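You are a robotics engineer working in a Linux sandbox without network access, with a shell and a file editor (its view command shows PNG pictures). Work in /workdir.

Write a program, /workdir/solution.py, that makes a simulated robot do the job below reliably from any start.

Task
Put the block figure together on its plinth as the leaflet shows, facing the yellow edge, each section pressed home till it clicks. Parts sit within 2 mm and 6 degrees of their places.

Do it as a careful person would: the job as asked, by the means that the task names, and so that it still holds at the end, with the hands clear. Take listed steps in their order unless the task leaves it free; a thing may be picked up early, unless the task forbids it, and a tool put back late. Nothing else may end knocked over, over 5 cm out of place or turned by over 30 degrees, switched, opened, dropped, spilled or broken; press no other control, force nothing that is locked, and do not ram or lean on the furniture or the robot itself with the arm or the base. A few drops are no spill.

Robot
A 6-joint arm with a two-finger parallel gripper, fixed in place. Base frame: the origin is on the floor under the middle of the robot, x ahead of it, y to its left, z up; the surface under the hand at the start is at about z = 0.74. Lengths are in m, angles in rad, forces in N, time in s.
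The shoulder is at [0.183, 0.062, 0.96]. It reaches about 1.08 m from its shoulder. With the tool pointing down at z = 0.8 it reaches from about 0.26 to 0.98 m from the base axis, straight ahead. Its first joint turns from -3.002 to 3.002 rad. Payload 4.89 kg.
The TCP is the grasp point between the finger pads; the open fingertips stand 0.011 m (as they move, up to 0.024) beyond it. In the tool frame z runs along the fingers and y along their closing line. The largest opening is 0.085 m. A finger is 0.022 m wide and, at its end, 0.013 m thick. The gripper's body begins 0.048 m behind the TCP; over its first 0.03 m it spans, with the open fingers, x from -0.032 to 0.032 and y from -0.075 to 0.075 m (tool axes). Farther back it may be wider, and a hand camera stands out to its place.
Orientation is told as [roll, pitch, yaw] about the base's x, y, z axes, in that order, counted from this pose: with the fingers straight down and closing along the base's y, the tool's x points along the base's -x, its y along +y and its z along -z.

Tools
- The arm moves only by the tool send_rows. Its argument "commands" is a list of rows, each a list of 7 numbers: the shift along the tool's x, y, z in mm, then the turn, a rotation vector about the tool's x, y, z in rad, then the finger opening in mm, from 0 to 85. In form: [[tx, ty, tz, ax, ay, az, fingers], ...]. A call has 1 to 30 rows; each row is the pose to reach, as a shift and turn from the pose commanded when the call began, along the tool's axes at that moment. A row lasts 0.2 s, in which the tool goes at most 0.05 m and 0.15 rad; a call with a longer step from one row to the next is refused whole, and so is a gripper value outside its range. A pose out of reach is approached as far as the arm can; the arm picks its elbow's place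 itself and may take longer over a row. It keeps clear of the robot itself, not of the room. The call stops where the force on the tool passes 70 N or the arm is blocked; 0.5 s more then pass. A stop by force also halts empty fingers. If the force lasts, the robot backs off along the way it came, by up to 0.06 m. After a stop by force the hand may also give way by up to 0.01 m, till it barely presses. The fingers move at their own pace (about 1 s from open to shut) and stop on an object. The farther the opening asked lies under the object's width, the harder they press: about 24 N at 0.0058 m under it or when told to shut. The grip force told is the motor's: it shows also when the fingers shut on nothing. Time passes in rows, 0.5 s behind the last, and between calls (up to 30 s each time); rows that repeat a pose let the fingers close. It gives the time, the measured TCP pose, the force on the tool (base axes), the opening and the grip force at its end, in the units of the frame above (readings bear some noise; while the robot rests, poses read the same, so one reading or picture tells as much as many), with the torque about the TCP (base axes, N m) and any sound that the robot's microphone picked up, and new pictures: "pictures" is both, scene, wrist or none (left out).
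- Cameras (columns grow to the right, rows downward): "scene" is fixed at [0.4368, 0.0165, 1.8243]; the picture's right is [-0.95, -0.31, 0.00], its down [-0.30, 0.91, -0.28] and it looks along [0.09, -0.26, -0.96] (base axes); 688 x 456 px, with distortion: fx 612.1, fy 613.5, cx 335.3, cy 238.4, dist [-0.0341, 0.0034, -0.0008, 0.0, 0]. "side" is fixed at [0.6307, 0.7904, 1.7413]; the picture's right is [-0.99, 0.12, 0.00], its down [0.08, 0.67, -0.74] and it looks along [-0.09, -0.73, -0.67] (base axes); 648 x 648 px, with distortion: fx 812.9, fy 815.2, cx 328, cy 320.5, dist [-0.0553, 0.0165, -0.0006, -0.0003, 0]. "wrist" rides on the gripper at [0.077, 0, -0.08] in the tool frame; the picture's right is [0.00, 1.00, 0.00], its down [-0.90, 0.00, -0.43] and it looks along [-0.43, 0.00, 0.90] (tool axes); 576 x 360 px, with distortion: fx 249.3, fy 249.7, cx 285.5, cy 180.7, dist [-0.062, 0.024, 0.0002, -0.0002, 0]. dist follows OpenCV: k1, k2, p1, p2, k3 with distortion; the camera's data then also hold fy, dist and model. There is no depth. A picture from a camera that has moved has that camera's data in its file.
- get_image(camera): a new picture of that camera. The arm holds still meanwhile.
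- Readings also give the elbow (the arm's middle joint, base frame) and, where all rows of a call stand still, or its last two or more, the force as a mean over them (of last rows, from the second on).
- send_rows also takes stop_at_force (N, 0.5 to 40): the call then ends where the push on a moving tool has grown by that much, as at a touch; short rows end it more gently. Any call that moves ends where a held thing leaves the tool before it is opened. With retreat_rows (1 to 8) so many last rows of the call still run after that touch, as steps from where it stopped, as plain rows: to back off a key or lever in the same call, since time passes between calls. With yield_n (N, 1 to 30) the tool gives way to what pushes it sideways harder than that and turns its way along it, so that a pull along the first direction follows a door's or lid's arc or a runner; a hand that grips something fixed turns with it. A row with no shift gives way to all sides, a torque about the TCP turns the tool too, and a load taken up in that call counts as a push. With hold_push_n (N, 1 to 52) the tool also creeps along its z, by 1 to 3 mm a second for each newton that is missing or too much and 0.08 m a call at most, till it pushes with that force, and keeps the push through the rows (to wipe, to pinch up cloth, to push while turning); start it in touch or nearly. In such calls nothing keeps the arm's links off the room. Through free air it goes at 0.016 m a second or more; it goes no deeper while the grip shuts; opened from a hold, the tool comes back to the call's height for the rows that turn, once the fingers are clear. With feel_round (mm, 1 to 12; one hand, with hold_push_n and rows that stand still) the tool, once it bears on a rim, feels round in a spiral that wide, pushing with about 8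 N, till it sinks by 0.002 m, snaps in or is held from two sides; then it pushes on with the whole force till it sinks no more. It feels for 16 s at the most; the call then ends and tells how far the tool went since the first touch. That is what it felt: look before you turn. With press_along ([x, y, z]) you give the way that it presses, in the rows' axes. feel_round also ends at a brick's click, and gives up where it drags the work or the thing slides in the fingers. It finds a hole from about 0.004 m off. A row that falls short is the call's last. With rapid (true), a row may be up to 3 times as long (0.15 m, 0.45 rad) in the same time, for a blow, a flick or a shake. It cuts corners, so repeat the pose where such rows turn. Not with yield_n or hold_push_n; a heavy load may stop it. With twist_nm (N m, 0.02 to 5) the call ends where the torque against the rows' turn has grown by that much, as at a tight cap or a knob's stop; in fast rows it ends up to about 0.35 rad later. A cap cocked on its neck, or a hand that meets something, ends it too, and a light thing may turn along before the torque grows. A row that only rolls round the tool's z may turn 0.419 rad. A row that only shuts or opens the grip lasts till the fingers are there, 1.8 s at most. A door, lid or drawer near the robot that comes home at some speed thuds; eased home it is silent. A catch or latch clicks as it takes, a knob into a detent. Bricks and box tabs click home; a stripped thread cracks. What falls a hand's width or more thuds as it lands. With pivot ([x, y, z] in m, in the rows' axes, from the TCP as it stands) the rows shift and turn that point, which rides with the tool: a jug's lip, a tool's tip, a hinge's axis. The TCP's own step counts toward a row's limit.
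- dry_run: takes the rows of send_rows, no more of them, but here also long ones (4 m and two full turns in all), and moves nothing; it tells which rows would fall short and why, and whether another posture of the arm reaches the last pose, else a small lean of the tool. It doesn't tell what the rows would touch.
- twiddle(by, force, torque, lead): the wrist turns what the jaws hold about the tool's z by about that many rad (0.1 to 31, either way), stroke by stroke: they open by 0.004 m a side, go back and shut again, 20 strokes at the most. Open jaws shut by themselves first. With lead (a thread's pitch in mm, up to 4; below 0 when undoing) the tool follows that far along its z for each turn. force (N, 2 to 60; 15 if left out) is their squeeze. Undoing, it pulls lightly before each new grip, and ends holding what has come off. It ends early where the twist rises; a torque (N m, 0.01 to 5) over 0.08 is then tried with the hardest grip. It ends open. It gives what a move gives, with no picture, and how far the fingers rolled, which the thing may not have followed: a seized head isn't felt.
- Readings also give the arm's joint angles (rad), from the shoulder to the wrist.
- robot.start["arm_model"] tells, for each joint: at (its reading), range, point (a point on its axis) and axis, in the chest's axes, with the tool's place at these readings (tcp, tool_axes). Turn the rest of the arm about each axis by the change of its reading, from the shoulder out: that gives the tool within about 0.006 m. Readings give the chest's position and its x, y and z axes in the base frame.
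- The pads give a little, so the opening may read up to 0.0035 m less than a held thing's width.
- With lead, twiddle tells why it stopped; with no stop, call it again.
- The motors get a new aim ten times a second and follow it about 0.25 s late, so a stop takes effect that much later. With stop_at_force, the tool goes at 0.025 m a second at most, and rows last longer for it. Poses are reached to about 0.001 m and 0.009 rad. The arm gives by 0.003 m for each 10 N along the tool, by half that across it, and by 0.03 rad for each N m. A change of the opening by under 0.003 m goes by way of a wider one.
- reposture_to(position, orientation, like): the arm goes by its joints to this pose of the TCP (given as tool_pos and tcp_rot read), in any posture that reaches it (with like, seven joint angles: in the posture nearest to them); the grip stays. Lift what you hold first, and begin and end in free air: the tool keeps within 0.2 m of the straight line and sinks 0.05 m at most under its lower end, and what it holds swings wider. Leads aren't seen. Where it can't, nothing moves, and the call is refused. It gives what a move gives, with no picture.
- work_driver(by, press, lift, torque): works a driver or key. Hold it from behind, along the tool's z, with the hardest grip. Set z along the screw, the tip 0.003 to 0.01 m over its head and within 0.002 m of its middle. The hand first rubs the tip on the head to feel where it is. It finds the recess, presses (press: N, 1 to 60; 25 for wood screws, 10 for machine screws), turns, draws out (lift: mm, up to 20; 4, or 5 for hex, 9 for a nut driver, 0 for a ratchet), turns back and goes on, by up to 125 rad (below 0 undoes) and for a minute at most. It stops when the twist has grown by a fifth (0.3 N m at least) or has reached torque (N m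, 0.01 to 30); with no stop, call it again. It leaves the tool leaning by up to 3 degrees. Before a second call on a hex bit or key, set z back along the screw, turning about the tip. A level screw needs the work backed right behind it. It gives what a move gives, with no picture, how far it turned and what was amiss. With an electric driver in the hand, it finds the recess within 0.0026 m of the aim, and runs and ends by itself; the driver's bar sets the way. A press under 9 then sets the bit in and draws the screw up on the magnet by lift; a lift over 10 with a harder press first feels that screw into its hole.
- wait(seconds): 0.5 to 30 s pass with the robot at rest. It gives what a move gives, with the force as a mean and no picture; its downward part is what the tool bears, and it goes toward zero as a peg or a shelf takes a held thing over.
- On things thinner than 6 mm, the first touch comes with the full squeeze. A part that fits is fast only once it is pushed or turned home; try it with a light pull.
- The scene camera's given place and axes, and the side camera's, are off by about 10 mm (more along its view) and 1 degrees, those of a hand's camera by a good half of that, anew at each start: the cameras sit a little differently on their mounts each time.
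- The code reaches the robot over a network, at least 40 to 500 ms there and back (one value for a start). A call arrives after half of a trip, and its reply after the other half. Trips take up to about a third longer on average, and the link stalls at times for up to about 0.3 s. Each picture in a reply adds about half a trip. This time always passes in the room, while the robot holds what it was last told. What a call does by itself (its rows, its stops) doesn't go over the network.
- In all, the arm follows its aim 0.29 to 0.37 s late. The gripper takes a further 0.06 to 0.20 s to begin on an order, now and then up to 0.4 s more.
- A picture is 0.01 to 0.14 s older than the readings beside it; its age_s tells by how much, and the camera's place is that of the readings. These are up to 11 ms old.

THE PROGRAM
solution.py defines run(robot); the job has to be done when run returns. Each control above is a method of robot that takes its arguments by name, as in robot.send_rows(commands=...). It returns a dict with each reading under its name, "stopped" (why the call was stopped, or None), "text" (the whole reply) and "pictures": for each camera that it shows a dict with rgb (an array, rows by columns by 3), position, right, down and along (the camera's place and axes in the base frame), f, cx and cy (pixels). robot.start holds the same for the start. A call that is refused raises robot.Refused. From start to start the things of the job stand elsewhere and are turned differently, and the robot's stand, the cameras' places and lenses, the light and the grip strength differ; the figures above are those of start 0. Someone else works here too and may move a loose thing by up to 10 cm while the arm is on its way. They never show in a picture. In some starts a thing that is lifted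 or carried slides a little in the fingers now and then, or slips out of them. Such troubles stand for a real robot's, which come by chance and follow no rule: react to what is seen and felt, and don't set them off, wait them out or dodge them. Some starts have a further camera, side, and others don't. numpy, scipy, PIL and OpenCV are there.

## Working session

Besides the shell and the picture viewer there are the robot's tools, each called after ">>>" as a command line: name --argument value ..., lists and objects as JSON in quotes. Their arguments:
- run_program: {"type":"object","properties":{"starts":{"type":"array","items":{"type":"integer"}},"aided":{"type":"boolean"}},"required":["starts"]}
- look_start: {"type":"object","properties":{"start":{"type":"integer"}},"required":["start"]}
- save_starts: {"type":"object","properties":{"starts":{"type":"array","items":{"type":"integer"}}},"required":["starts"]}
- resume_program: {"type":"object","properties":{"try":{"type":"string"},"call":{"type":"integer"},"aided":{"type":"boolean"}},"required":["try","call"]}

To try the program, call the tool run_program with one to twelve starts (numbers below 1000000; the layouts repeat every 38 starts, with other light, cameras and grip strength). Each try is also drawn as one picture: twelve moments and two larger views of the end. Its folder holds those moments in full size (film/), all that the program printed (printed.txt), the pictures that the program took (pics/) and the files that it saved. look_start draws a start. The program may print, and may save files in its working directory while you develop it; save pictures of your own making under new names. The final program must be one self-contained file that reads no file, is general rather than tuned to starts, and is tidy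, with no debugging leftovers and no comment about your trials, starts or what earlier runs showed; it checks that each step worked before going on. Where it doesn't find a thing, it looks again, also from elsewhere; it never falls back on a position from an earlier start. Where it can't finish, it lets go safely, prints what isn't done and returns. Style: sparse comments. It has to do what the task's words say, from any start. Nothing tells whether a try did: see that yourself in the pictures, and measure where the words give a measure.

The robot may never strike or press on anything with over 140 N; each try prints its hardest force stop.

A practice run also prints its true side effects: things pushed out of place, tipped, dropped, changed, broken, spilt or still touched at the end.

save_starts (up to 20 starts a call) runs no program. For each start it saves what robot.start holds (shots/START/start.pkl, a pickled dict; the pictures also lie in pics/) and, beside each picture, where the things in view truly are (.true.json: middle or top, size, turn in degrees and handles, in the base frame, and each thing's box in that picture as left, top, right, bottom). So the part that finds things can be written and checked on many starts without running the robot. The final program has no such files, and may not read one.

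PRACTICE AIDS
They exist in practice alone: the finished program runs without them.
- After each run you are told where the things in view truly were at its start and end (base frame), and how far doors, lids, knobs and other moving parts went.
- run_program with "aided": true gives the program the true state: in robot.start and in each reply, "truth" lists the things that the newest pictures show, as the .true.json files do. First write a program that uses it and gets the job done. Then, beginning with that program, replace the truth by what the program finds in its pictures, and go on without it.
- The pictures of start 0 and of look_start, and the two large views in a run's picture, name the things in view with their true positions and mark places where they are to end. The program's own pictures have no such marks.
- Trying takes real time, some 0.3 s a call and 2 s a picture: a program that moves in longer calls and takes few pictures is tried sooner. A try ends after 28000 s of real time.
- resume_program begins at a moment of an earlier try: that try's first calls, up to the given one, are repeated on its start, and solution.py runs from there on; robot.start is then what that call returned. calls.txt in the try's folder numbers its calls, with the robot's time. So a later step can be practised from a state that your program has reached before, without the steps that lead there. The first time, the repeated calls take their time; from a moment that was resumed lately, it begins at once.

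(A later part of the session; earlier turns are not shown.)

```bash
cd /workdir; cat src/h_build.py
```

```text
# ---------------------------------------------------------------- the job

SURVEY = [(-0.34, -0.07, 60), (-0.34, 0.13, 25), (-0.12, 0.13, -25), (0.12, 0.13, 25),
          (0.34, 0.13, -25), (0.34, -0.07, -60), (0.12, -0.09, -25), (-0.12, -0.09, 25)]
HOVER = 0.014


class Builder:
    def __init__(self, robot):
        self.arm, self.scene = Arm(robot), Scene()
        self.lens, self.mount = inv(self.arm.tool) @ camera_pose(robot.start['pictures']['wrist']), np.eye(4)
        self.held = self.grasp = self.imprint = None

    # moving and looking

    @property
    def load(self):
        return [] if self.held is None else [(self.held.shape, self.arm.tool @ self.grasp)]

    @property
    def room(self):
        return Room(self.scene, self.arm, held=None if self.held is None else (self.held.shape, self.grasp))

    def travel(self, goal, opening=0.085):
        """Goes to a pose by a clear way; False if there is none."""
        arm, room, empty = self.arm, self.room, self.held is None
        openings = arm.width, opening if empty else arm.width
        for last in (False, False, True):
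            cramped = room.clearance(arm.tool, *openings) < 2 * MM and not last
            if not (cramped and empty and abs(opening - arm.width) > 3 * MM):
                way = room.route(arm.tool, goal, 0.016, *openings) or room.route(arm.tool, goal, 0.006, *openings)
                if way is not None or not cramped:
                    break
            arm.line(backed(arm.tool, 0.025) if empty else shifted(arm.tool, 0.025 * EZ), 0.005, stop_at_force=5)
        if way is None:
            return False
        if empty:
            arm.opening = opening
        pace = (0.06, 0.3) if empty else (0.022, 0.13)
        if arm.follow([T for A, B in zip(way, way[1:]) for T in room.between(A, B, *pace) + [B]], rapid=empty):
            raise Trouble('the hand was stopped on its way' if empty else 'the carry was cut short')
        return True

    def look(self):
        """Takes a picture, and notes which loose parts it shows to be gone from their places."""
        arm, scene = self.arm, self.scene
        view = View(arm.picture('wrist'), self.mount, arm.tool @ self.lens, arm.tool, arm.width, self.load)
        scene.doubted |= {part for part in scene.loose if part.pose is not None
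                          and scene.agreement(view, part.shape, part.pose, scene.pieces(part)) < -0.3}
        return view

    def outward(self, place):
        return heading_of(place - self.arm.base)

    def look_at(self, target, heading, distance, tilt=30 * DEG, radius=0.0):
        """A list with a picture of the target, empty if the hand can't get anywhere that shows it."""
        for T in itertools.islice(self.room.viewpoints(target, heading, distance, tilt, radius), 8):
            if self.travel(T):
                return [self.look()]
        return []

    def survey(self, sense=1):
        mat = self.scene.mat.pose
        stops = [(apply(mat, np.array([x, y, 0.02])), heading_of(mat[:3, 1]) + sense * turn * DEG) for x, y, turn in SURVEY]
        first = np.argmin([np.linalg.norm(target - self.arm.tool[:3, 3]) for target, _ in stops])
        return [view for stop in stops[first:] + stops[:first] for view in self.look_at(*stop, 0.3, 14 * DEG)]

    # finding things

    def explore(self):
        """Finds the mat, the plinth and the parts, and on them how the wrist camera really sits."""
        scene, figure = self.scene, self.scene.figure
        overview = View(self.arm.picture('scene'), np.eye(4))
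        if not scene.find_mat([overview]) and not scene.find_mat([View(self.arm.picture('scene'), np.eye(4)), self.look()]):
            raise Trouble('the mat was not found')
        scene.find_leaflet([overview])
        views = self.survey()
        if scene.seek(figure, views, least=0.3)[0] < 0.3:
            views += self.survey(-1)
            if scene.seek(figure, views, least=0.2)[0] < 0.2:
                raise Trouble('the plinth was not found')
        for turn in (-85 * DEG, 0, 85 * DEG):
            views += self.look_at(figure.middle, self.outward(figure.middle) + turn, 0.19, radius=0.1)
        figure.slack = FLAT * [1, 1, 30, 10, 10, 1]
        refine(views, [figure, scene.mat], windows=(14, 10, 6, 4, 3), calibrate=True)
        scene.seek(figure, views, [figure.middle])
        refine(views, [figure, scene.mat], windows=(4, 3), calibrate=True)
        scene.take_stock(views)
        refine(views, [figure, scene.mat] + [part for part in scene.loose if part.pose is not None], windows=(3, 3), calibrate=True)
        refine([overview], [Body(shape, T, FLAT * 1e-3) for shape, T in scene.pieces() + scene.mat.pieces], windows=(12, 8, 5, 3), calibrate=True)
        scene.find_leaflet(views + [overview])
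        scene.find_cloth(views + [overview])
        for part in scene.loose:
            if part.pose is None:
                self.find_in(part, views)

    def find_in(self, part, views, spots=()):
        """Searches the pictures for a part, then looks closely at whatever else in them might be it."""
        scene = self.scene
        if scene.seek(part, views, least=SURE)[0] > SURE:
            return True
        known = scene.pieces(*scene.doubted)
        for spot in [*scene.spots(part.shape, [Clues(view, known) for view in views], 3), *spots]:
            close = [view for turn in (-0.7, 0.7) for view in self.look_at(spot, self.outward(spot) + turn, 0.18, 22 * DEG, 0.03)]
            if scene.seek(part, close, [spot])[0] > LIKELY:
                return True
        return False

    def search(self, part):
        """Looks for a part around the place where it was last, then over the whole table."""
        scene, last = self.scene, None if part.pose is None else part.middle
        part.pose = None
        scene.doubted.discard(part)
        if last is not None:
            views = [view for turn in (-0.6, 0.6) for view in self.look_at(last, self.outward(last) + turn, 0.28, 14 * DEG, 0.03)]
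            if views and self.find_in(part, views, [last]):
                return True
        for sense in (1, -1):
            views = self.survey(sense)
            if not self.track_figure(views):
                self.find_figure()
            if sense < 0:
                for side in (-EY, EY):
                    views += self.look_at(scene.figure.middle, heading_of(scene.figure.pose[:3, :3] @ side), 0.25, 40 * DEG, 0.25)
                scene.take_stock(views)
            if part.pose is not None or self.find_in(part, views):
                return True
        return False

    def track_figure(self, views, least=LIKELY):
        """Fits the figure to new pictures; False if they don't bear it out."""
        if not views:
            return False
        figure, others = self.scene.figure, self.scene.pieces(self.scene.figure)
        seen = Body(PLINTH, figure.pose, figure.slack, riders=figure.riders)
        refine(views, [seen], others, (8, 5, 3, 3))
        quality, amount = judge(views, seen, others)
        if quality > least and amount > 0.06:
            figure.pose = seen.pose
        return figure.pose is seen.pose

    def find_figure(self):
        """Looks at the figure from farther off, in case it has been moved."""
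        scene, figure, views = self.scene, self.scene.figure, []
        for turn in (0.5, -0.5, 1.4, -1.4):
            views += self.look_at(figure.middle, self.outward(figure.middle) + turn, 0.32, 28 * DEG, 0.25)
            if len(views) > 1 and (self.track_figure(views) or scene.seek(figure, views)[0] > LIKELY):
                return
        if not self.track_figure(views, 0.25):
            raise Trouble('the figure was not found')

    def sight_figure(self, hover):
        """Finds the figure from over a seat; from beside it where the load is in the way, or else from farther off."""
        for aside in (0, 0.055, -0.055):
            if self.travel(hover @ pose(EY * aside)) and self.track_figure([self.gauge()]):
                return
        self.find_figure()

    def inspect(self, part):
        """Looks at a part from near by, from more sides if need be, till its pose is certain; returns the pictures."""
        scene, shape, views, quality = self.scene, part.shape, [], 0
        heading = heading_of(part.pose[:3, 1] + part.pose[:3, 2]) + 20 * DEG
        heading -= np.pi * round(wrap(heading - self.outward(part.middle)) / np.pi)
        side = -np.sign(wrap(heading - self.outward(part.middle)))
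        for turn in (0, 75 * side, -75 * side, 150 * side):
            views += self.look_at(part.middle, heading + turn * DEG, 0.125 + 0.8 * shape.radius, 33 * DEG, shape.radius)
            quality, lead = scene.seek(part, views, [part.middle], least=0.3)
            if views and quality < 0.3 or quality > SURE and lead > 0.05 and (part.slack is FLAT or len(views) > 1):
                break
        if quality < LIKELY:
            scene.doubted.add(part)
            raise Trouble(f'the {part.name} is not where it was')
        return views

    def gauge(self):
        """Follows how the held part has slid between the fingers; returns the picture."""
        view = self.look()
        if self.arm.width < 8 * MM:
            raise Trouble('the part has left the fingers')
        self.grasp = self.imprint.follow(view, self.grasp)
        view.load = self.load
        return view

    # handling

    def seats(self, part):
        return [self.scene.figure.pose @ part.goal @ S for S in part.shape.twins]

    def choose_hold(self, part, install, *ignored):
        """A hold that takes the part straight to its seat, or else one that leaves it better placed on the mat."""
        room, shape, leaning = Room(self.scene, self.arm, part, *ignored), part.shape, lean(part.pose)
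        best = room.best_hold(part, self.seats(part), 47 * DEG, 32 * DEG) if install else (np.inf, None, None)
        for turn, rest in shape.releases:
            gain = lean(turn) == 0 or lean(turn) < leaning - 0.5
            price = 2 + 2 * lean(turn) + 2 * (rest > 0) + 5 * (not gain)
            if best[0] > price + 4 and (gain or turn[2] @ part.pose[2, :3] > 0.9):
                targets = room.free_poses(shape, turn, part.middle)
                cost, hold, opening = room.best_hold(part, targets, 62 * DEG, 62 * DEG) if targets else (np.inf, None, None)
                if cost + price < best[0]:
                    best = cost + price, hold, opening
        return best[1:]

    def pick(self, part, install):
        """Takes a part up; False if the fingers can't get at it."""
        arm, scene = self.arm, self.scene
        views = self.inspect(part)
        hold, opening = self.choose_hold(part, install)
        if hold is None:
            return False
        part.failed.append(hold.pose)
        if not self.travel(backed(part.pose @ hold.pose, APPROACH), opening):
            raise Trouble('there is no clear way to the part')
        view, others = self.look(), scene.pieces(part)
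        alone = Body(part.shape, part.pose, part.slack)
        refine([view], [alone], others, (8, 5, 3))
        scene.settle(views + [view], part, others, (4, 3))
        quality, amount = judge([view], part, others)
        if amount > 0.15 and quality < max(0.3, judge([view], alone, others)[0] - 0.12):
            raise Trouble(f'the {part.name} has moved')
        grip = part.pose @ hold.pose
        arm.align(backed(grip, APPROACH - 0.005))
        arm.line(grip, 0.004, stop_at_force=6)
        if np.linalg.norm(arm.tool[:3, 3] - grip[:3, 3]) < 3.5 * MM:
            arm.grip(0)
        if arm.opening > 0 or abs(arm.width - hold.width) > 2.5 * MM:
            self.let_go(opening)
            raise Trouble(f'the fingers did not get the {part.name}')
        across = shifted(inv(arm.tool) @ grip, -EY * (inv(arm.tool) @ grip)[1, 3])
        self.held, self.grasp, part.pose, arm.heard = part, pose(across[:3, 3]) @ inv(hold.pose), None, ''
        self.imprint = Imprint(self.look(), part.shape, self.grasp)
        if arm.line(shifted(arm.tool, EZ * 0.025), 0.005, stop_at_force=8):
            if arm.width > 8 * MM:
                arm.line(grip, 0.004, stop_at_force=3)
                self.let_go(opening)
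            raise Trouble(f'the {part.name} did not come up')
        return True

    def let_go(self, opening):
        arm = self.arm
        if self.held is not None:
            self.held.pose, self.held = arm.tool @ self.grasp, None
        arm.grip(opening)
        arm.line(backed(arm.tool, APPROACH), 0.014)

    def install(self, part):
        """Presses the held part home; False if it has to be gripped anew."""
        arm, figure = self.arm, self.scene.figure

        def over(height, aside=0.0):
            return figure.pose @ shifted(seat, np.array([aside * seat[0, 3], 0, height])) @ inv(self.grasp)

        for _ in range(4):
            seats = [T for T in self.seats(part) if slant(T @ inv(self.grasp)) < 38 * DEG]
            _, target, opening = Room(self.scene, arm).placing(self.grasp, arm.width, seats)
            if target is None:
                return False
            seat = inv(figure.pose) @ target
            self.sight_figure(over(0.026, 0.25))
            if np.linalg.norm(over(0.026, 0.25)[:3, 3] - arm.tool[:3, 3]) > 0.012:
                if not self.travel(over(0.026, 0.25)):
                    return False
                self.gauge()
            if arm.line(over(0.02), 0.005, stop_at_force=8):
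                raise Trouble('the hand was stopped')
            arm.align(over(HOVER))
            arm.line(over(-2 * MM), 0.002, stop_at_force=5)
            if not arm.clicked and arm.width > 8 * MM:
                arm.push(-figure.pose[:3, 2], 20, feel_round=3)
            if arm.clicked:
                self.scene.fix(part)
                self.let_go(opening)
                return True
            arm.line(shifted(arm.tool, over(0.02)[2, 3] * EZ - arm.tool[2, 3] * EZ), 0.005)
            arm.line(over(0.026, 0.25), 0.01)
        return False

    def confirm(self, parts, views):
        """Checks in pictures that parts that have clicked are in their seats; one found elsewhere counts as loose again."""
        scene, figure = self.scene, self.scene.figure

        def without(part):
            return [rider for rider in figure.riders if rider[1] is not part.goal]

        def agreement(part):
            rest = Body(PLINTH, figure.pose, riders=without(part))
            return sum(scene.agreement(view, part.shape, figure.pose @ part.goal, rest.pieces) for view in views)

        for turn in (0.6, -0.6):
            self.track_figure(views)
            parts = [part for part in parts if agreement(part) < 0.15]
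            if not parts:
                return
            middle = np.mean([part.shape.middle(figure.pose @ part.goal) for part in parts], 0)
            views = views + self.look_at(middle, self.outward(middle) + turn, 0.17, 35 * DEG, 0.06)
        if not self.track_figure(views):
            self.find_figure()
        for part in [part for part in parts if agreement(part) < -0.7]:
            figure.riders, part.pose = without(part), figure.pose @ part.goal
            scene.loose.append(part)
            found = self.search(part)
            if found and part.shape.gap(part.pose, figure.pose @ part.goal)[0] > 5 * MM:
                print(f'The {part.name} has come off.')
                continue
            if not found:
                print(f'The {part.name} has clicked home, but does not show in its seat.')
            scene.fix(part)

    def set_down(self):
        """Puts the held part on a free spot of the mat, as upright as this grasp allows."""
        arm, shape = self.arm, self.held.shape
        room = Room(self.scene, arm)
        self.gauge()
        for turn in [turn for turn, _ in shape.releases if slant(pose(axes=turn) @ inv(self.grasp)) < 68 * DEG]:
            targets = room.free_poses(shape, turn, arm.tool[:3, 3])
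            for _ in range(3):
                _, target, opening = room.placing(self.grasp, arm.width, targets)
                if target is None:
                    break
                if self.travel(shifted(target @ inv(self.grasp), EZ * 0.03)):
                    self.gauge()
                    arm.line(shifted(target @ inv(self.grasp), EZ * 0.012), 0.005, stop_at_force=5)
                    arm.line(shifted(target @ inv(self.grasp), EZ * -0.005), 0.002, stop_at_force=3)
                    return self.let_go(opening)
                targets = [T for T in targets if shape.gap(T, target)[0] > 0.02]
        arm.line(shifted(arm.tool, EZ * (TABLE - arm.tool[2, 3])), 0.004, stop_at_force=3)
        self.let_go(min(arm.width + 0.012, 0.085))

    def recover(self):
        """Leaves the hand empty after a step has gone wrong."""
        for _ in range(3):
            if self.held is not None and self.arm.width < 8 * MM:
                part, self.held, place = self.held, None, self.arm.tool[:3, 3]
                part.pose = part.shape.standing(np.eye(3), place, self.scene.levels(place, self.scene.pieces())[-1])
                self.scene.doubted.add(part)
            if self.held is None:
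                return
            with contextlib.suppress(Trouble):
                self.set_down()

    def make_room(self, part):
        """Moves a loose part out of another one's way."""
        distances = {other: np.linalg.norm(other.middle - part.middle) - other.shape.radius
                     for other in self.scene.loose if other is not part and other.pose is not None}
        near = [other for other in sorted(distances, key=distances.get)[:4] if distances[other] < 0.11]
        for other in sorted(near, key=lambda other: self.choose_hold(part, True, other)[0] is None):
            if self.pick(other, False):
                return self.set_down()
        raise Trouble(f'the fingers cannot get at the {part.name}')

    def add(self, part):
        scene = self.scene
        for _ in range(12):
            if part not in scene.loose:
                return
            try:
                for other in [other for other in scene.loose if other in scene.doubted]:
                    self.search(other)
                if part.pose is None and not self.search(part):
                    break
                if not self.pick(part, True):
                    self.make_room(part)
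                elif self.install(part):
                    self.confirm([part], [self.look()])
                else:
                    self.set_down()
            except Trouble as trouble:
                print(f'Trying again with the {part.name}: {trouble}.')
                self.recover()
        if part in scene.loose:
            raise Trouble(f'the {part.name} could not be ' + ('found' if part.pose is None else 'fitted'))

    def build(self):
        scene, parts = self.scene, [part for step in self.scene.steps for part in step]
        self.explore()
        for _ in range(3):
            for part in parts:
                self.add(part)
            middle = scene.figure.middle + 0.16 * EZ
            views = [view for turn in (-0.7, 0.7) for view in self.look_at(middle, self.outward(middle) + turn, 0.2, 30 * DEG, 0.2)]
            self.confirm([part for part in parts if PEG not in part.shape.cells], views)
            if not scene.loose:
                return

    def withdraw(self):
        self.recover()
        if self.scene.mat.pose is not None:
            raised = self.room.at_level(self.arm.tool, max(self.arm.tool[2, 3], 1.08))
            if raised is not None:
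                self.travel(raised)


def run(robot):
    builder = Builder(robot)
    try:
        builder.build()
    except Trouble as trouble:
        print(f'Stopped: {trouble}')
    with contextlib.suppress(Trouble):
        builder.withdraw()
    left = [part.name for step in builder.scene.steps for part in step if part in builder.scene.loose]
    print('Not fitted: ' + ', '.join(left) if left else 'The figure is complete.')
```

```bash
cd /workdir; cat src/g_plan.py src/f_arm.py
```

```text
# ---------------------------------------------------------------- planning

LENS = np.array([0.077, 0, -0.08])
HAND_BODY = np.array([[[-0.032, -0.075, -0.078], [0.032, 0.075, -0.048]], [[-0.041, -0.045, -0.2], [0.041, 0.045, -0.078]],
                      [[-0.056, -0.028, -0.14], [0, 0.028, -0.083]], [[0, -0.008, -0.125], [0.07, 0.008, -0.09]],
                      [[0.064, -0.017, -0.111], [0.102, 0.017, -0.074]]])
APPROACH = 0.055
SIDE_STEPS = np.array([[0, 0, 0]] + [rot(EZ * a) @ EX * d for d in (0.05, 0.09, 0.14) for a in np.arange(8) * 45 * DEG])
Hold = collections.namedtuple('Hold', 'pose width cost')


@functools.lru_cache(256)
def hand_boxes(opening, closed):
    """The hand, with all the room that its fingers sweep between two openings, and the corners of all that."""
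    fingers = np.array([finger_boxes(opening), finger_boxes(closed)])[:, [0, 1, 2, 3, 5, 6, 7, 8]]
    boxes = np.concatenate([np.stack([fingers[:, :, 0].min(0), fingers[:, :, 1].max(0)], 1), HAND_BODY])
    return boxes, np.concatenate([grid(*box.T) for box in boxes])


def slant(T):
    """How far the tool leans from straight down."""
    return np.pi - lean(T)


def backed(T, distance):
    return shifted(T, -distance * T[:3, 2])


@functools.lru_cache(None)
def holds(shape):
    """The ways to pinch a shape between two opposite sides, each as the tool's pose in the shape's frame."""
    found = []
    for a, b, c in ((1, 0, 2), (0, 1, 2), (2, 0, 1)):
        closing = np.eye(3)[a]
        cells = grid(*[[0] if k == a else np.arange(shape.low[k] + MM, shape.high[k], 2 * MM) for k in range(3)])
        within = ((cells.T[[b, c]] > shape.boxes[:, 0][:, [b, c], None]) & (cells.T[[b, c]] < shape.boxes[:, 1][:, [b, c], None])).all(1)
        low = np.where(within, shape.boxes[:, 0, a, None], 1).min(0)
        high = np.where(within, shape.boxes[:, 1, a, None], -1).max(0)
        cells, low, high = cells[low < high], low[low < high], high[low < high]
        firm = shape.colour_at(cells + np.outer(high - MM, closing)) != PEG
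        for pitch in np.arange(24) * 15 * DEG:
            along = rot(closing * pitch) @ -np.eye(3)[c]
            axes = np.c_[cross(closing, along), closing, along]
            u, v = cells @ axes[:, 0], cells @ along
            for offset in shape.centre @ axes[:, 0] + np.array([0, -4, 4, -9, 9, -16, 16, -26, 26]) * MM:
                first = v[np.abs(u - offset) < 0.034].min() - MM
                for tip in np.arange(min(v.max() - 3 * MM, first + 0.05), first + 6 * MM, -3 * MM):
                    swept = (np.abs(u - offset) < 0.0125) & (v < tip + 1.5 * MM)
                    if not swept.any():
                        continue
                    near, far = low[swept].min(), high[swept].max()
                    touch = firm & (np.abs(u - offset) < 0.011) & (v < tip) & (v > tip - 0.036) & (low < near + 1e-4) & (high > far - 1e-4)
                    area, width = touch.sum() * 4, far - near
                    if area < 70 or not 0.012 < width < 0.073:
                        continue
                    middle = cells[touch].mean(0)
                    lever = abs(middle[b] - shape.centre[b] / 2)
                    cost = 200 / area + lever / 0.012 + abs(offset - middle @ axes[:, 0]) / 0.03 + (0.1, 0, 1.5)[a]
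                    T = pose(axes @ [offset, (near + far) / 2, tip - tip_reach(width)], axes)
                    found += [Hold(T, width, cost), Hold(T @ pose(axes=rot(EZ * np.pi)), width, cost)]
    return sorted(found, key=lambda hold: hold.cost)


class Room:
    """The obstacles of a scene as points, each with a radius; `held` is a shape with its pose in the hand."""

    def __init__(self, scene, arm, *but, held=None):
        self.scene, self.arm, self.held = scene, arm, held
        self.pieces = scene.pieces(*but)
        groups = [(apply(T, shape.skin), 0.0) for shape, T in self.pieces] + [(scene.cloth, 0.0)]
        x, y, z = MAT.high
        rim = np.r_[grid(np.arange(-x, x, 0.005), [-y, y], [z]), grid([-x, x], np.arange(-y, y, 0.005), [z])]
        groups.append((apply(scene.mat.pose, rim), 0.0))
        if scene.leaflet.pose is not None:
            sheet = grid(np.linspace(-0.21, 0.21, 43), [0], np.linspace(0, 0.302, 31))
            foot = sheet[sheet[:, 2] < 0.17] @ rot(-EX * 60 * DEG).T
            groups += [(apply(scene.leaflet.pose, sheet), 5 * MM), (apply(scene.leaflet.pose, foot), 0.0)]
        self.points = np.concatenate([points for points, _ in groups])
        self.radii = np.concatenate([np.full(len(points), radius) for points, radius in groups])
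        self.tree = cKDTree(self.points)

    def gap(self, T, boxes, limit):
        local = (self.points - T[:3, 3]) @ T[:3, :3]
        low, high = boxes[:, 0].min(0) - limit, boxes[:, 1].max(0) + limit
        near = np.flatnonzero(np.abs(local[:, 2] - (low[2] + high[2]) / 2) < (high[2] - low[2]) / 2)
        near = near[((local[near] > low) & (local[near] < high)).all(1)]
        return (box_distance(boxes, local[near]) - self.radii[near]).min(initial=limit)

    def height(self, T, points):
        world = apply(T, points)
        return (world[:, 2] - self.scene.ground(world, 2 * MM)).min()

    def clearance(self, T, opening, closed=None, limit=0.02):
        """The least gap between the obstacles and the hand, the wrist or what is held; -1 out of reach."""
        posture = self.arm.posture(T, loose=True)
        if posture is None:
            return -1.0
        housings = posture[2]
        x, y, _ = apply(inv(self.scene.mat.pose), housings).T
        gap = min(self.tree.query(housings)[0].min(), housings[:, 2].min() - MAT_TOP, 0.64 - np.abs(x).max(), 0.45 - y.max()) - 0.075
        boxes, corners = hand_boxes(round(opening, 3), round(opening if closed is None else closed, 3))
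        gap = min(gap, self.height(T, corners) + MM)
        if gap > 0:
            gap = min(gap, self.gap(T, boxes, limit))
        if gap > 0 and self.held is not None:
            gap = min(gap, self.gap(T @ self.held[1], self.held[0].boxes, limit))
        return gap

    def hidden(self, eye, points, pieces):
        return sum((entry(shape.boxes, apply(inv(T), eye), (points - eye) @ T[:3, :3])[0] < 0.85).sum() for shape, T in pieces)

    def access(self, T, width):
        """The cost of opening and shutting the fingers at a pose, with the best opening; the cost is infinite if they don't fit."""
        if not self.arm.reaches(T, backed(T, APPROACH)):
            return np.inf, 0.085
        best = (-1.0, 0.085)
        for play in (7 * MM, 4.5 * MM, 3 * MM):
            opening = min(width + 2 * play, 0.085)
            room = min(self.clearance(T, opening, width, limit=0.008), (opening - width) / 2)
            for distance in (0.015, 0.035, APPROACH):
                if room > max(best[0], 0):
                    room = min(room, self.clearance(backed(T, distance), opening, limit=0.008))
            best = max(best, (room, opening))
            if room >= 4 * MM or room < -6 * MM:
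                break
        if best[0] < 0.8 * MM:
            return np.inf, 0.085
        lens = apply(backed(T, 0.03), LENS)
        blind = min(self.hidden(lens, T[None, :3, 3], self.pieces), 1) + max(1 - self.tree.query(lens)[0] / 0.08, 0)
        return 4 * max(1 - best[0] / (5 * MM), 0) ** 2 + 0.02 * self.arm.posture(T)[1] ** 2 + 1.5 * blind, best[1]

    def placing(self, grasp, width, targets):
        """The cost, target and opening with which a held shape is best left at one of the targets."""
        best = (np.inf, None, None)
        for target in targets:
            T = target @ inv(grasp)
            if self.height(T, hand_boxes(round(width, 3), round(width, 3))[1]) < 0:
                break
            cost, opening = self.access(T, width)
            if cost < best[0]:
                best = (cost, target, opening)
            if cost < 0.06:
                break
        return best

    def best_hold(self, part, targets, pick_slant, place_slant):
        """The cost, hold and opening with which a part is best taken to one of the targets, which all lean alike."""
        options, best = holds(part.shape), (np.inf, None, None)
        poses = np.array([hold.pose for hold in options])
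        picks, places = (np.arccos(np.clip(-poses[:, :3, 2] @ T[2, :3], -1, 1)) for T in (part.pose, targets[0]))
        costs = np.array([hold.cost for hold in options]) + 1.2 * picks + 1.8 * places
        for failed in part.failed:
            costs += 1.5 * np.exp(-np.linalg.norm(poses[:, :3, 3] - failed[:3, 3], axis=1) / 0.01 - np.abs(poses - failed)[:, :3, :3].max((1, 2)) / 0.5)
        costs[(picks > pick_slant) | (places > place_slant)] = np.inf
        for k in np.argsort(costs):
            if costs[k] >= best[0] - 0.05:
                break
            cost, opening = self.access(part.pose @ poses[k], options[k].width)
            if costs[k] + cost < best[0]:
                cost += costs[k] + self.placing(inv(poses[k]), options[k].width, targets)[0]
                if cost < best[0]:
                    best = (cost, options[k], opening)
        return best

    def free_poses(self, shape, turn, near):
        """Poses for a shape on the roomiest parts of the mat; one that lies there can be got at from its top."""
        cells = apply(self.scene.mat.pose, grid(np.arange(-0.3, 0.3, 0.01), np.arange(-0.14, 0.14, 0.01), [MAT.high[2]]))
        cells = cells[self.scene.mat_margin(cells) > shape.radius + 5 * MM]
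        space = self.floor_plan.query(cells[:, :2])[0] - shape.radius
        reach = np.linalg.norm((cells - self.arm.base)[:, :2], axis=1)
        score = np.minimum(space, 0.06) - 0.05 * np.linalg.norm(cells - near, axis=1) - 0.12 * np.abs(reach - 0.56)
        found = []
        for _ in range(3):
            spot = cells[score.argmax()]
            score[np.linalg.norm(cells - spot, axis=1) < 0.07] = -np.inf
            for a in np.arange(12) * 30 * DEG:
                T = shape.standing(rot(EZ * a) @ turn, spot, MAT_TOP)
                again = pose(spot + 0.025 * EZ, rot(EZ * heading_of(T[:3, 2])) @ rot(EY * 55 * DEG) @ TOOL_DOWN)
                if self.gap(T, shape.boxes, 0.02) > 6 * MM and (lean(T) < 1 or self.arm.reaches(again) and self.clearance(again, 0.06) > 0):
                    found.append(T)
        return found

    def floor_plan(self):
        return cKDTree(self.points[self.points[:, 2] > MAT_TOP + 2 * MM, :2])

    def between(self, A, B, step, turn):
        """Poses along a straight line that turn the way the last joint can."""
        tilts = [pose(axes=turn_onto(-EZ, T[:3, 2])) for T in (A, B)]
        yaws = [np.arctan2(*(inv(tilt) @ T)[1::-1, 0]) for tilt, T in zip(tilts, (A, B))]
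        (swing_a, roll_a, _), (swing_b, roll_b, _) = self.arm.posture(A, loose=True), self.arm.posture(B, loose=True)
        wanted = swing_b - swing_a - (roll_b - roll_a)
        spin = wanted + wrap(yaws[1] - yaws[0] - wanted)
        count = int(max(np.linalg.norm(B[:3, 3] - A[:3, 3]) / step, (abs(spin) + angle_between(*tilts)) / turn)) + 1
        return [pose(A[:3, 3] + s * (B[:3, 3] - A[:3, 3]), blend(*tilts, s)[:3, :3] @ rot(EZ * spin * s) @ (inv(tilts[0]) @ A)[:3, :3])
                for s in np.arange(1, count + 1) / count]

    def at_level(self, T, level):
        """The pose brought to a level, and drawn in as far as the reach demands; None if that is not enough."""
        inward = unit((self.arm.base - T[:3, 3]) * [1, 1, 0])
        moved = (shifted(T, EZ * (level - T[2, 3]) + inward * pull) for pull in np.arange(0, 0.2, 0.02))
        return next((T for T in moved if self.arm.posture(T, loose=True) is not None), None)

    def route(self, start, goal, margin, *openings):
        """The corners of a short clear way, or None. A load is carried low, and over the mat."""
        ends = (start, goal)
        gaps = [self.clearance(T, *openings) for T in ends]
        if min(gaps) == -1:
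            return None
        corners = hand_boxes(round(openings[0], 3), round(openings[-1], 3))[1]
        if self.held is not None:
            corners = np.r_[corners, apply(self.held[1], self.held[0].corners)]
        floors = [self.height(T, corners) for T in ends]

        def fits(T):
            away = [np.linalg.norm(T[:3, 3] - end[:3, 3]) for end in ends]
            need = min(margin, *(min(0.6 * gap, gap - MM) + 0.1 * d for gap, d in zip(gaps, away)))
            floor = min(0.06 if self.held is None else 0.028, *(f - 9 * MM + 0.4 * d for f, d in zip(floors, away)))
            return self.height(T, corners) >= floor and self.clearance(T, *openings) >= need

        def clear(A, B):
            if B is None or self.arm.posture(B, loose=True) is None:
                return False
            poses = self.between(A, B, 0.02, 0.15)
            return all(fits(poses[k]) for k in sorted(range(len(poses)), key=lambda k: (len(poses) - 1 - k) % 4))

        @functools.lru_cache(None)
        def beside(end, step):
            T = shifted(ends[end], SIDE_STEPS[step])
            over_mat = self.held is None or self.scene.mat_margin(T[:3, 3]) > 0.02
            return T if step == 0 or over_mat and clear(ends[end], T) else None

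        @functools.lru_cache(None)
        def porch(end, step, level):
            T = beside(end, step)
            corner = None if T is None else self.at_level(T, level)
            return [ends[end], T, corner] if T is not None and clear(T, corner) else None

        def rate(z):
            return 1 + (0 if self.held is None else 20) * np.maximum(z - MAT_TOP - 0.04, 0)

        steps = np.arange(len(SIDE_STEPS))
        options = grid(steps, steps, [start[2, 3], goal[2, 3], *np.arange(0.79, max(start[2, 3], goal[2, 3], 1.1) + 0.06, 0.02)])
        levels, sides = options[:, 2], [SIDE_STEPS[options[:, end].astype(int)] for end in (0, 1)]
        costs = np.linalg.norm((start[:3, 3] + sides[0] - goal[:3, 3] - sides[1])[:, :2], axis=1) * rate(levels)
        for T, side, detour in zip(ends, sides, (1.0, 1.0 if self.held is None else 0.05)):
            costs += np.linalg.norm(side, axis=1) * rate(T[2, 3]) + detour * side.any(1) + np.abs(levels - T[2, 3]) * rate((levels + T[2, 3]) / 2)
        ways = ((porch(0, int(i), level), porch(1, int(j), level)) for i, j, level in options[np.argsort(costs, kind='stable')])
        for out, back in itertools.islice(filter(all, ways), 500):
            if clear(out[-1], back[-1]):
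                way = out + back[::-1]
                return [B for A, B in zip([None] + way, way) if A is None or not np.allclose(A, B, atol=1e-4)]
        return None

    def viewpoints(self, target, heading, distance, tilt, radius):
        """Tool poses from which the camera sees a target past the load, those nearest to the wanted line of sight first."""
        options = grid(np.arange(-11, 13) * 15 * DEG, np.array([0, -12, 12, 24]) * DEG, [1, 1.2, 1.5, 1.9])
        pieces = [(shape, T) for shape, T in self.pieces + self.scene.leaflet.pieces if np.linalg.norm(shape.middle(T) - target) > radius]
        for turn, extra, farther in options[np.argsort(np.abs(options - [0, 0, 1]) @ [1.0, 1.5, 1.2])]:
            face = rot(EZ * (heading + turn))
            eye = target + face @ rot(-EY * (tilt + extra)) @ (EZ + (0 if self.held is None else 0.5) * EY) * distance * farther
            axes = face @ rot(-EY * (tilt + extra - (19 if self.held is None else 5) * DEG)) @ TOOL_DOWN
            T = pose(eye - axes @ LENS, axes)
            marks = target + min(0.6 * radius, 0.03) * np.array([EX, -EX, EY, -EY, 0 * EZ])
            if self.arm.reaches(T) and self.hidden(eye, marks, pieces) <= 1 and self.clearance(T, 0.085) >= 0.018:
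                yield T


# ---------------------------------------------------------------- the arm

class Trouble(Exception):
    """A step did not go as planned."""


class Arm:
    def __init__(self, robot):
        self.robot, self.state = robot, robot.start
        self.opening = 0.085
        self.heard = ''
        model = robot.start['arm_model']
        base, shoulder, _, elbow, pitch, roll, _ = np.array(model['point'])
        side = np.array(model['axis'][1])
        self.base = base + robot.start['chest position']
        self.upper, self.fore = (np.linalg.norm(np.cross(link, side)) for link in (elbow - shoulder, pitch - elbow))
        self.offset, self.wrist_width = (roll - base) @ side, (roll - pitch) @ side
        self.wrist = abs((model['tcp'] - roll) @ model['axis'][5])
        self.hand = (model['tcp'] - roll) @ model['axis'][6]
        self.roll_limit = model['range'][6][1] - 0.08

    @property
    def tool(self):
        return pose(self.state['tool_pos'], Rotation.from_euler('xyz', self.state['tcp_rot']).as_matrix() @ TOOL_DOWN)

    @property
    def width(self):
        return self.state['gripper_width']

    def posture(self, T, loose=False):
        """First and last joint angle and the middles of the wrist's housings; None where the pose is out of reach."""
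        along = T[:3, 2]
        centre = T[:3, 3] - self.hand * along - self.base
        if np.hypot(*centre[:2]) < 0.28:
            return None
        swing = np.arctan2(centre[1], centre[0]) - np.arcsin(self.offset / np.hypot(*centre[:2]))
        side = np.array([-np.sin(swing), np.cos(swing), 0])
        back = unit(cross(side, along))
        roll = np.arctan2(cross(back, T[:3, 0]) @ along, back @ T[:3, 0])
        pitch = centre + self.wrist * back
        span = np.linalg.norm(cross(pitch, side))
        if span > (0.996 if loose else 0.988) * (self.upper + self.fore):
            return None
        if not loose and (span < 0.25 or abs(side @ along) > 0.9 or abs(roll) > self.roll_limit):
            return None
        end = pitch - self.wrist_width * side
        return swing, roll, self.base + [centre, pitch, (pitch + end) / 2, end]

    def reaches(self, *poses):
        return all(self.posture(T) is not None for T in poses)

    def _send(self, steps, **options):
        rows = [[*map(float, T[:3, 3] / MM), *map(float, rotvec(T)), float(self.opening / MM)] for T in steps]
        try:
            self.state = self.robot.send_rows(commands=rows, **options)
        except self.robot.Refused as refusal:
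            raise Trouble(f'a move was refused ({refusal})') from refusal
        self.heard += str(self.state.get('heard') or '')
        return self.state['stopped']

    def follow(self, poses, **options):
        """Goes through the poses, one a row; returns why the arm stopped short, if it did."""
        poses = list(poses)
        while poses:
            steps = [inv(self.tool) @ T for T in poses[:30]]
            steps = list(itertools.takewhile(lambda T: angle_between(T, np.eye(4)) < 2.6, steps))
            stopped = self._send(steps, **options)
            if stopped:
                return stopped
            del poses[:len(steps)]

    def line(self, goal, step=0.02, **options):
        start = self.tool
        count = int(max(np.linalg.norm(goal[:3, 3] - start[:3, 3]) / step, angle_between(start, goal) / 0.1)) + 1
        return self.follow([blend(start, goal, k / count) for k in range(1, count + 1)], **options)

    def align(self, goal):
        """Goes to a nearby pose and takes out what the arm falls short by."""
        for _ in range(3):
            error = inv(self.tool) @ goal
            if np.linalg.norm(error[:3, 3]) < 0.4 * MM and angle_between(self.tool, goal) < 0.006:
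                return
            if self.line(goal, 0.005, stop_at_force=8):
                raise Trouble('the hand was stopped')
        if np.linalg.norm(goal[:3, 3] - self.tool[:3, 3]) > 3 * MM:
            raise Trouble('the arm falls short')

    def stay(self, rows=1, **options):
        return self._send([np.eye(4)] * rows, **options)

    def grip(self, opening):
        self.opening = opening
        self.stay(2)

    def push(self, direction, force, **options):
        along = [float(a) for a in direction @ self.tool[:3, :3]]
        return self.stay(5, hold_push_n=force, press_along=along, **options)

    @property
    def clicked(self):
        return 'snap' in self.heard or 'click' in self.heard

    def picture(self, camera):
        self.stay(pictures=camera)
        return self.state['pictures'][camera]
```

```bash
cd /workdir; cat src/e_scene.py; cat rp.py tr.py sp.py sub.py
```

```text
# ---------------------------------------------------------------- what stands on the table

MAT_TOP = TABLE + MAT.high[2]
SURE, LIKELY = 0.6, 0.42


class Part(Body):
    """A section with its place in the plinth's frame, and the holds on it that have failed."""

    def __init__(self, name, shape, x, z):
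        super().__init__(shape)
        self.name, self.goal, self.failed = name, pose(np.array([x, 0, z]) * MM), []


def leaflet_steps():
    return [[Part('white-booted leg', leg(WHITE), -24, 24), Part('red-booted leg', leg(RED), 24, 24)],
            [Part('hip section', HIP, 0, 60)], [Part('belly section', BELLY, 0, 78)], [Part('chest section', CHEST, 0, 96)],
            [Part('neck section', NECK, 0, 120)], [Part('snout section', SNOUT, 0, 138)], [Part('brow section', BROW, 0, 156)],
            [Part('left ear', EAR, -36, 180), Part('right ear', EAR, 36, 180), Part('little crown', CROWN, 0, 180)],
            [Part('white-sleeved arm', arm(WHITE, -1), -64, 120), Part('red-sleeved arm', arm(RED, 1), 64, 120)],
            [Part('white hand', hand(WHITE), -72, 162), Part('red hand', hand(RED), 72, 162)]]


@functools.lru_cache(None)
def search_turns(shape):
    step = np.clip(0.5 / shape.radius, 8, 20) * DEG
    turns = []
    for rest in shape.rests:
        same = sum((rest @ S[:3, :3])[2] @ rest[2] > 0.99 for S in shape.twins)
        turns += [rot(EZ * a) @ rest for a in np.linspace(0, 2 * np.pi / same, round(2 * np.pi / same / step), endpoint=False)]
    return turns


@functools.lru_cache(None)
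def colour_areas(shape):
    """The most of each colour that the shape can show from above."""
    return np.max([np.bincount(COLOUR[shape.kinds], shape.areas * np.maximum(shape.normals @ R[2], 0.15), len(FACES))
                   for R in shape.rests], 0)


class Scene:
    def __init__(self):
        self.steps = leaflet_steps()
        self.loose = sorted((part for step in self.steps for part in step), key=lambda part: -part.shape.areas.sum())
        self.doubted = set()
        self.figure = Body(PLINTH)
        self.mat, self.leaflet = Body(MAT, slack=FLAT), Body(LEAFLET, slack=FLAT * [1, 1, 10, 10, 10, 1])
        self.cloth = np.zeros((0, 3))

    def pieces(self, *but):
        return pieces_of([self.figure, *self.loose], *but)

    def fix(self, part):
        self.figure.riders.append((part.shape, part.goal))
        self.loose.remove(part)

    def mat_margin(self, points):
        """How far inside the mat's edge points lie."""
        return (MAT.high[:2] - np.abs(apply(inv(self.mat.pose), points)[..., :2])).min(-1)

    def ground(self, points, margin=0.0):
        return np.where(self.mat_margin(points) > -margin, MAT_TOP, TABLE)

    def levels(self, place, pieces):
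        """The heights at which a part may lie around a place: on the ground, on the plinth or on top of something."""
        starts = place * [1, 1, 0] + grid([-0.015, 0, 0.015], [-0.015, 0, 0.015], [1.2])
        tops = [1.2 - entry(shape.boxes, apply(inv(T), starts), np.tile(-T[2, :3], (len(starts), 1)))[0] for shape, T in pieces]
        found = [float(self.ground(place, 0.01))]
        for top in np.sort(np.r_[np.max(tops, 0), tops[0]] if tops else []):
            if top > found[-1] + 0.012:
                found.append(top)
        return found

    def find_mat(self, views):
        clues = [Clues(view) for view in views]
        cells = grid(np.arange(-0.4, 1.2, 0.02), np.arange(-1.0, 1.0, 0.02), [MAT_TOP])
        felt = sum(c.at(cells)[:, FIRST[FELT]] for c in clues).reshape(80, -1)
        kit = sum(np.maximum(c.at(cells)[:, 1:FIRST[FELT]].max(1), 0) for c in clues).reshape(80, -1)
        start = cells[(ndimage.gaussian_filter(np.maximum(felt, 0), 5) * ndimage.gaussian_filter(kit, 8)).argmax()]
        found = [home_in(clues, MAT, lambda x, y, a: pose([x, y, TABLE], rot(EZ * a)), [*start[:2], a], [0.1, 0.1, 0.5])
                 for a in np.arange(3) * np.pi / 3]
        self.mat.pose, score = max(found, key=lambda f: f[1])
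        if self.mat.pose[:3, 1] @ self.mat.middle < 0:
            self.mat.pose = self.mat.pose @ MAT.twins[1]
        return score > 0.1

    def find_leaflet(self, views):
        def place(x, y, a):
            return self.mat.pose @ pose([x, y, 0.0055], rot(EZ * a) @ rot(-EX * 30 * DEG))

        self.leaflet.pose, _ = home_in([Clues(view) for view in views], LEAFLET, place, [0, 0.22, 0], [0.16, 0.06, 0.2])
        refine(views, [self.leaflet], self.pieces(), (10, 6, 4))

    def find_cloth(self, views):
        """Keeps the space that the pictures show as cloth from the table up, to a heap's height."""
        columns = grid(np.arange(-0.56, 0.56, 0.01), np.arange(-0.2, 0.36, 0.01), [0])[:, None] + np.outer(np.arange(0.005, 0.05, 0.01), EZ)
        cells = apply(self.mat.pose, columns)
        votes = np.array([np.where(view.shows(cells), view.support(view.project(cells), FIRST[CLOTH]), np.nan) for view in views])
        filled = ((votes > 0.5).sum(0) >= 2) & ((votes < 0.5).sum(0) <= (votes > 0.5).sum(0) // 6) & (self.mat_margin(cells) < 0)
        self.cloth = cells[np.logical_and.accumulate(filled, 1)]

    def settle(self, views, body, others, windows=(6, 4, 3)):
        """Fits a body freely, then lays it flat if it is nearly so."""
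        body.slack = FREE
        refine(views, [body], others, windows)
        up = body.pose[2, :3]
        rest = max((R @ S[:3, :3] for R in body.shape.rests for S in body.shape.twins), key=lambda R: R[2] @ up)[2]
        corners = apply(body.pose, body.shape.corners)
        low = corners[corners[:, 2] < corners[:, 2].min() + 5 * MM]
        flat = body.shape.standing(body.pose[:3, :3] @ turn_onto(rest, up), body.middle, self.ground(low).max())
        on_edge = self.mat_margin(body.middle) < 8 * MM and self.mat_margin(low).max() > -2 * MM
        distance, angle = body.shape.gap(flat, body.pose)
        if distance < 3.5 * MM and angle * body.shape.radius < (0.7 if on_edge else 3) * MM:
            body.pose, body.slack = flat, FLAT
            refine(views, [body], others, windows[-1:])

    def spots(self, shape, clues, count):
        """The places where the unexplained colours best add up to the shape's."""
        xs, ys = np.arange(-0.56, 0.56, 0.005), np.arange(-0.27, 0.33, 0.005)
        cells = apply(self.mat.pose, grid(xs, ys, [0.024]))
        total, weights = np.zeros((len(cells), len(FACES))), 1e-3
        for c in clues:
            values = c.at(cells)
            weight = unit(cells - c.view.eye)[:, 2:] ** 6 * values.any(1, keepdims=True)
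            total, weights = total + weight * np.maximum(np.maximum.reduceat(values, FIRST, 1), 0), weights + weight
        spread = 0.55 * shape.radius
        shares = (total / weights)[:, BLACK:FELT].reshape(len(xs), len(ys), -1)
        amounts = ndimage.gaussian_filter(shares, (spread / 0.005,) * 2 + (0,)) * 2 * np.pi * spread ** 2
        wanted = colour_areas(shape)[BLACK:FELT]
        score = np.sum(np.sqrt(np.minimum(amounts, wanted) * wanted) - 0.3 * np.maximum(amounts - wanted, 0), -1) / wanted.sum()
        peaks = np.flatnonzero((score == ndimage.maximum_filter(score, 5)) & (score > 0.15))
        return cells[peaks[np.argsort(-score.ravel()[peaks])[:count]]]

    def guesses(self, shape, clues, spot, levels):
        """The best distinct resting poses near a spot, each with a score that compares between spots."""
        clues = [c for c in clues if c.view.shows(spot[None], 5)[0]]
        clues = sorted(clues, key=lambda c: np.linalg.norm(c.view.eye - spot))[:4]
        if not clues:
            return []
        span = np.linspace(-1, 1, 9) * (0.25 * shape.radius + 7 * MM)
        shifts = grid(span, span, [0])
        poses = np.array([shape.standing(R, spot, level) for level in levels for R in search_turns(shape)])
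        scores = sum(c.match(shape, poses, shifts) for c in clues) / (len(clues) + 0.5) / shape.areas.sum() * 4
        found = []
        for k in np.argsort(-scores.max(1))[:40]:
            T = shifted(poses[k], shifts[scores[k].argmax()])
            if all(shape.gap(T, other)[1] > 50 * DEG for _, other in found):
                found.append((scores[k].max(), T))
        return found

    def seek(self, body, views, spots=None, least=LIKELY):
        """Searches the pictures for a body, at given spots or anywhere; returns the best fit's quality and its lead."""
        shape, others = body.shape, self.pieces(body, *self.doubted)
        clues = [Clues(view, others) for view in views]
        guesses = [g for spot in (self.spots(shape, clues, 4) if spots is None else spots)
                   for g in self.guesses(shape, clues, spot, self.levels(spot, others))]
        guesses = sorted(guesses, key=lambda g: -g[0])
        starts = [T for score, T in guesses[:4] if score > max(0.6 * guesses[0][0], 0.05)]
        results = []
        for T in starts if spots is None or body.pose is None else [body.pose, *starts]:
            trial = Body(shape, T, riders=body.riders)
            near = sorted((v for v in views if v.shows(trial.middle[None], -10)[0]), key=lambda v: np.linalg.norm(v.eye - trial.middle))[:4]
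            if near:
                self.settle(near, trial, others, (8, 5, 3, 3))
                quality, amount = judge(views, trial, others)
                results.append((quality * amount / (amount + 0.1), trial))
        quality, best = max(results, key=lambda r: r[0], default=(0.0, None))
        if quality > least:
            body.pose, body.slack = best.pose, best.slack
            self.doubted.discard(body)
        return quality, quality - max((q for q, other in results if shape.gap(other.pose, best.pose)[1] > 30 * DEG), default=0.0)

    def take_stock(self, views):
        """Finds all loose parts afresh, the large and clear ones first, so that they are not taken for others."""
        for part in self.loose:
            part.pose = None
        for least in (SURE, LIKELY):
            for part in self.loose:
                if part.pose is None:
                    self.seek(part, views, least=least)

    def agreement(self, view, shape, T, others):
        """How well one picture bears out a shape at a pose, from -1 to 1; 0 if it shows too little of it."""
        if np.linalg.norm(shape.middle(T) - view.eye) > 0.45 or not view.shows(shape.middle(T)[None], 10)[0]:
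            return 0.0
        area, agreed = coverage(view, shape, T, others + self.leaflet.pieces)
        return agreed / area if area > 0.06 * shape.areas.sum() else 0.0
# replay helper: builder in the state of a logged picture
from dev import *
import types
def state(run,i,cloth=True):
    V,M=load(run); c=V[i].c; M[:]=c['mount']; lay=int(run.split('start')[1])%38
    st=pickle.load(open(f'shots/{lay}/start.pkl','rb'))
    b=Builder(types.SimpleNamespace(start=st)); sc=b.scene; b.mount=M; b.lens=c.get('lens',b.lens)
    b.arm.state=dict(tool_pos=c['tool_pos'],tcp_rot=c['tcp_rot'],gripper_width=c['gw'])
    sc.mat.pose,sc.leaflet.pose=c['mat'],c['leaflet']; bel=dict(c['belief']); sc.figure.pose=bel['figure plinth']
    for p in [p for s in sc.steps for p in s]:
        if p.name in bel: p.pose=bel[p.name]
        else: sc.loose.remove(p); sc.figure.riders.append((p.shape,p.goal))
        if p.name==c['held']: b.held,b.grasp,p.pose=p,c['grasp'],None
    if cloth: sc.find_cloth(V[:11])
    return b,V,{p.name:p for s in sc.steps for p in s}
def why(room,T,opening,closed=None):
    p=room.arm.posture(T,True)
    if p is None: return 'reach'
    h=p[2]; x,y,_=apply(inv(room.scene.mat.pose),h).T; boxes,corners=hand_boxes(round(opening,3),round(opening if closed is None else closed,3))
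    d,i=room.tree.query(h); g=box_distance(boxes,apply(inv(T),room.points))-room.radii; k=g.argmin()
    return dict(house=(round((d.min()-.075)*1000),room.points[i[d.argmin()]].round(3).tolist()),low=round((h[:,2].min()-MAT_TOP-.075)*1000),wx=round((.64-np.abs(x).max()-.075)*1000),wy=round((.45-y.max()-.075)*1000),floor=round(room.height(T,corners)*1000),hand=(round(g[k]*1000),room.points[k].round(3).tolist(),apply(inv(T),room.points[k]).round(3).tolist()))
import sys,re
# tr.py run pattern before after [max]
L=open(sys.argv[1]+'/trace.txt').read().split('\n'); pat,b,a=sys.argv[2],int(sys.argv[3]),int(sys.argv[4]); mx=int(sys.argv[5]) if len(sys.argv)>5 else 99
keep=set(); n=0
for i,l in enumerate(L):
    if re.search(pat,l) and n<mx: n+=1; keep|=set(range(max(i-b,0),min(i+a+1,len(L))))
last=-1; out=''
for i in sorted(keep):
    l=L[i].strip(); l=re.sub(r' settled.*| cpu \d+','',l); l=re.sub(r'stopped in row (\d+): the force on the tool changed[^\[]*?(snap)? \[',r'TOUCH\1 \2 [',l); l=re.sub(r'stopped in row \d+: it sank[^\[]*?(snap)? \[',r'SANK \1 [',l)
    l=l.replace("['hold_push_n', 'press_along', 'feel_round']",'feel').replace("['stop_at_force']",'g').replace(' section',''); l=re.sub(r'\s+',' ',l)
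    if i!=last+1: out+=f'\n--{i}: '
    out+=l+' | '; last=i
print(sys.argv[1],out)
# sp.py run:idx ... : picture with belief outline, net
from dev import *
import label
ims=[]; cache={}
for a in sys.argv[1:]:
    run,i=a.split(':'); run='runs/'+run
    if run not in cache: cache={run:pickle.load(open(run+'/log.pkl','rb'))}
    c=cache[run][int(i)]; rgb=cv2.imdecode(c['rgb'],1) if c['rgb'].ndim<3 else c['rgb']
    ims.append(np.hstack([((rgb[...,::-1]/255.)**.8*255).astype(np.uint8),cv2.resize(label.PAL[classify(rgb).argmax(-1)],None,fx=2,fy=2,interpolation=0)]))
    if len(sys.argv)>3: ims[-1]=cv2.resize(ims[-1],None,fx=.66,fy=.66,interpolation=cv2.INTER_AREA)
cv2.imwrite('v/a.png',mont(ims,2 if len(sys.argv)>3 else 1))
def sub(f,a,b,n=1):
    s=open(f).read(); assert s.count(a)>=1,(f,a)
    if n==1: assert s.count(a)==1,(f,a,s.count(a))
    open(f,'w').write(s.replace(a,b))
def between(f,a,b,new):
    s=open(f).read(); i=s.index(a); j=s.index(b,i) if b else len(s); open(f,'w').write(s[:i]+new+s[j:])
```

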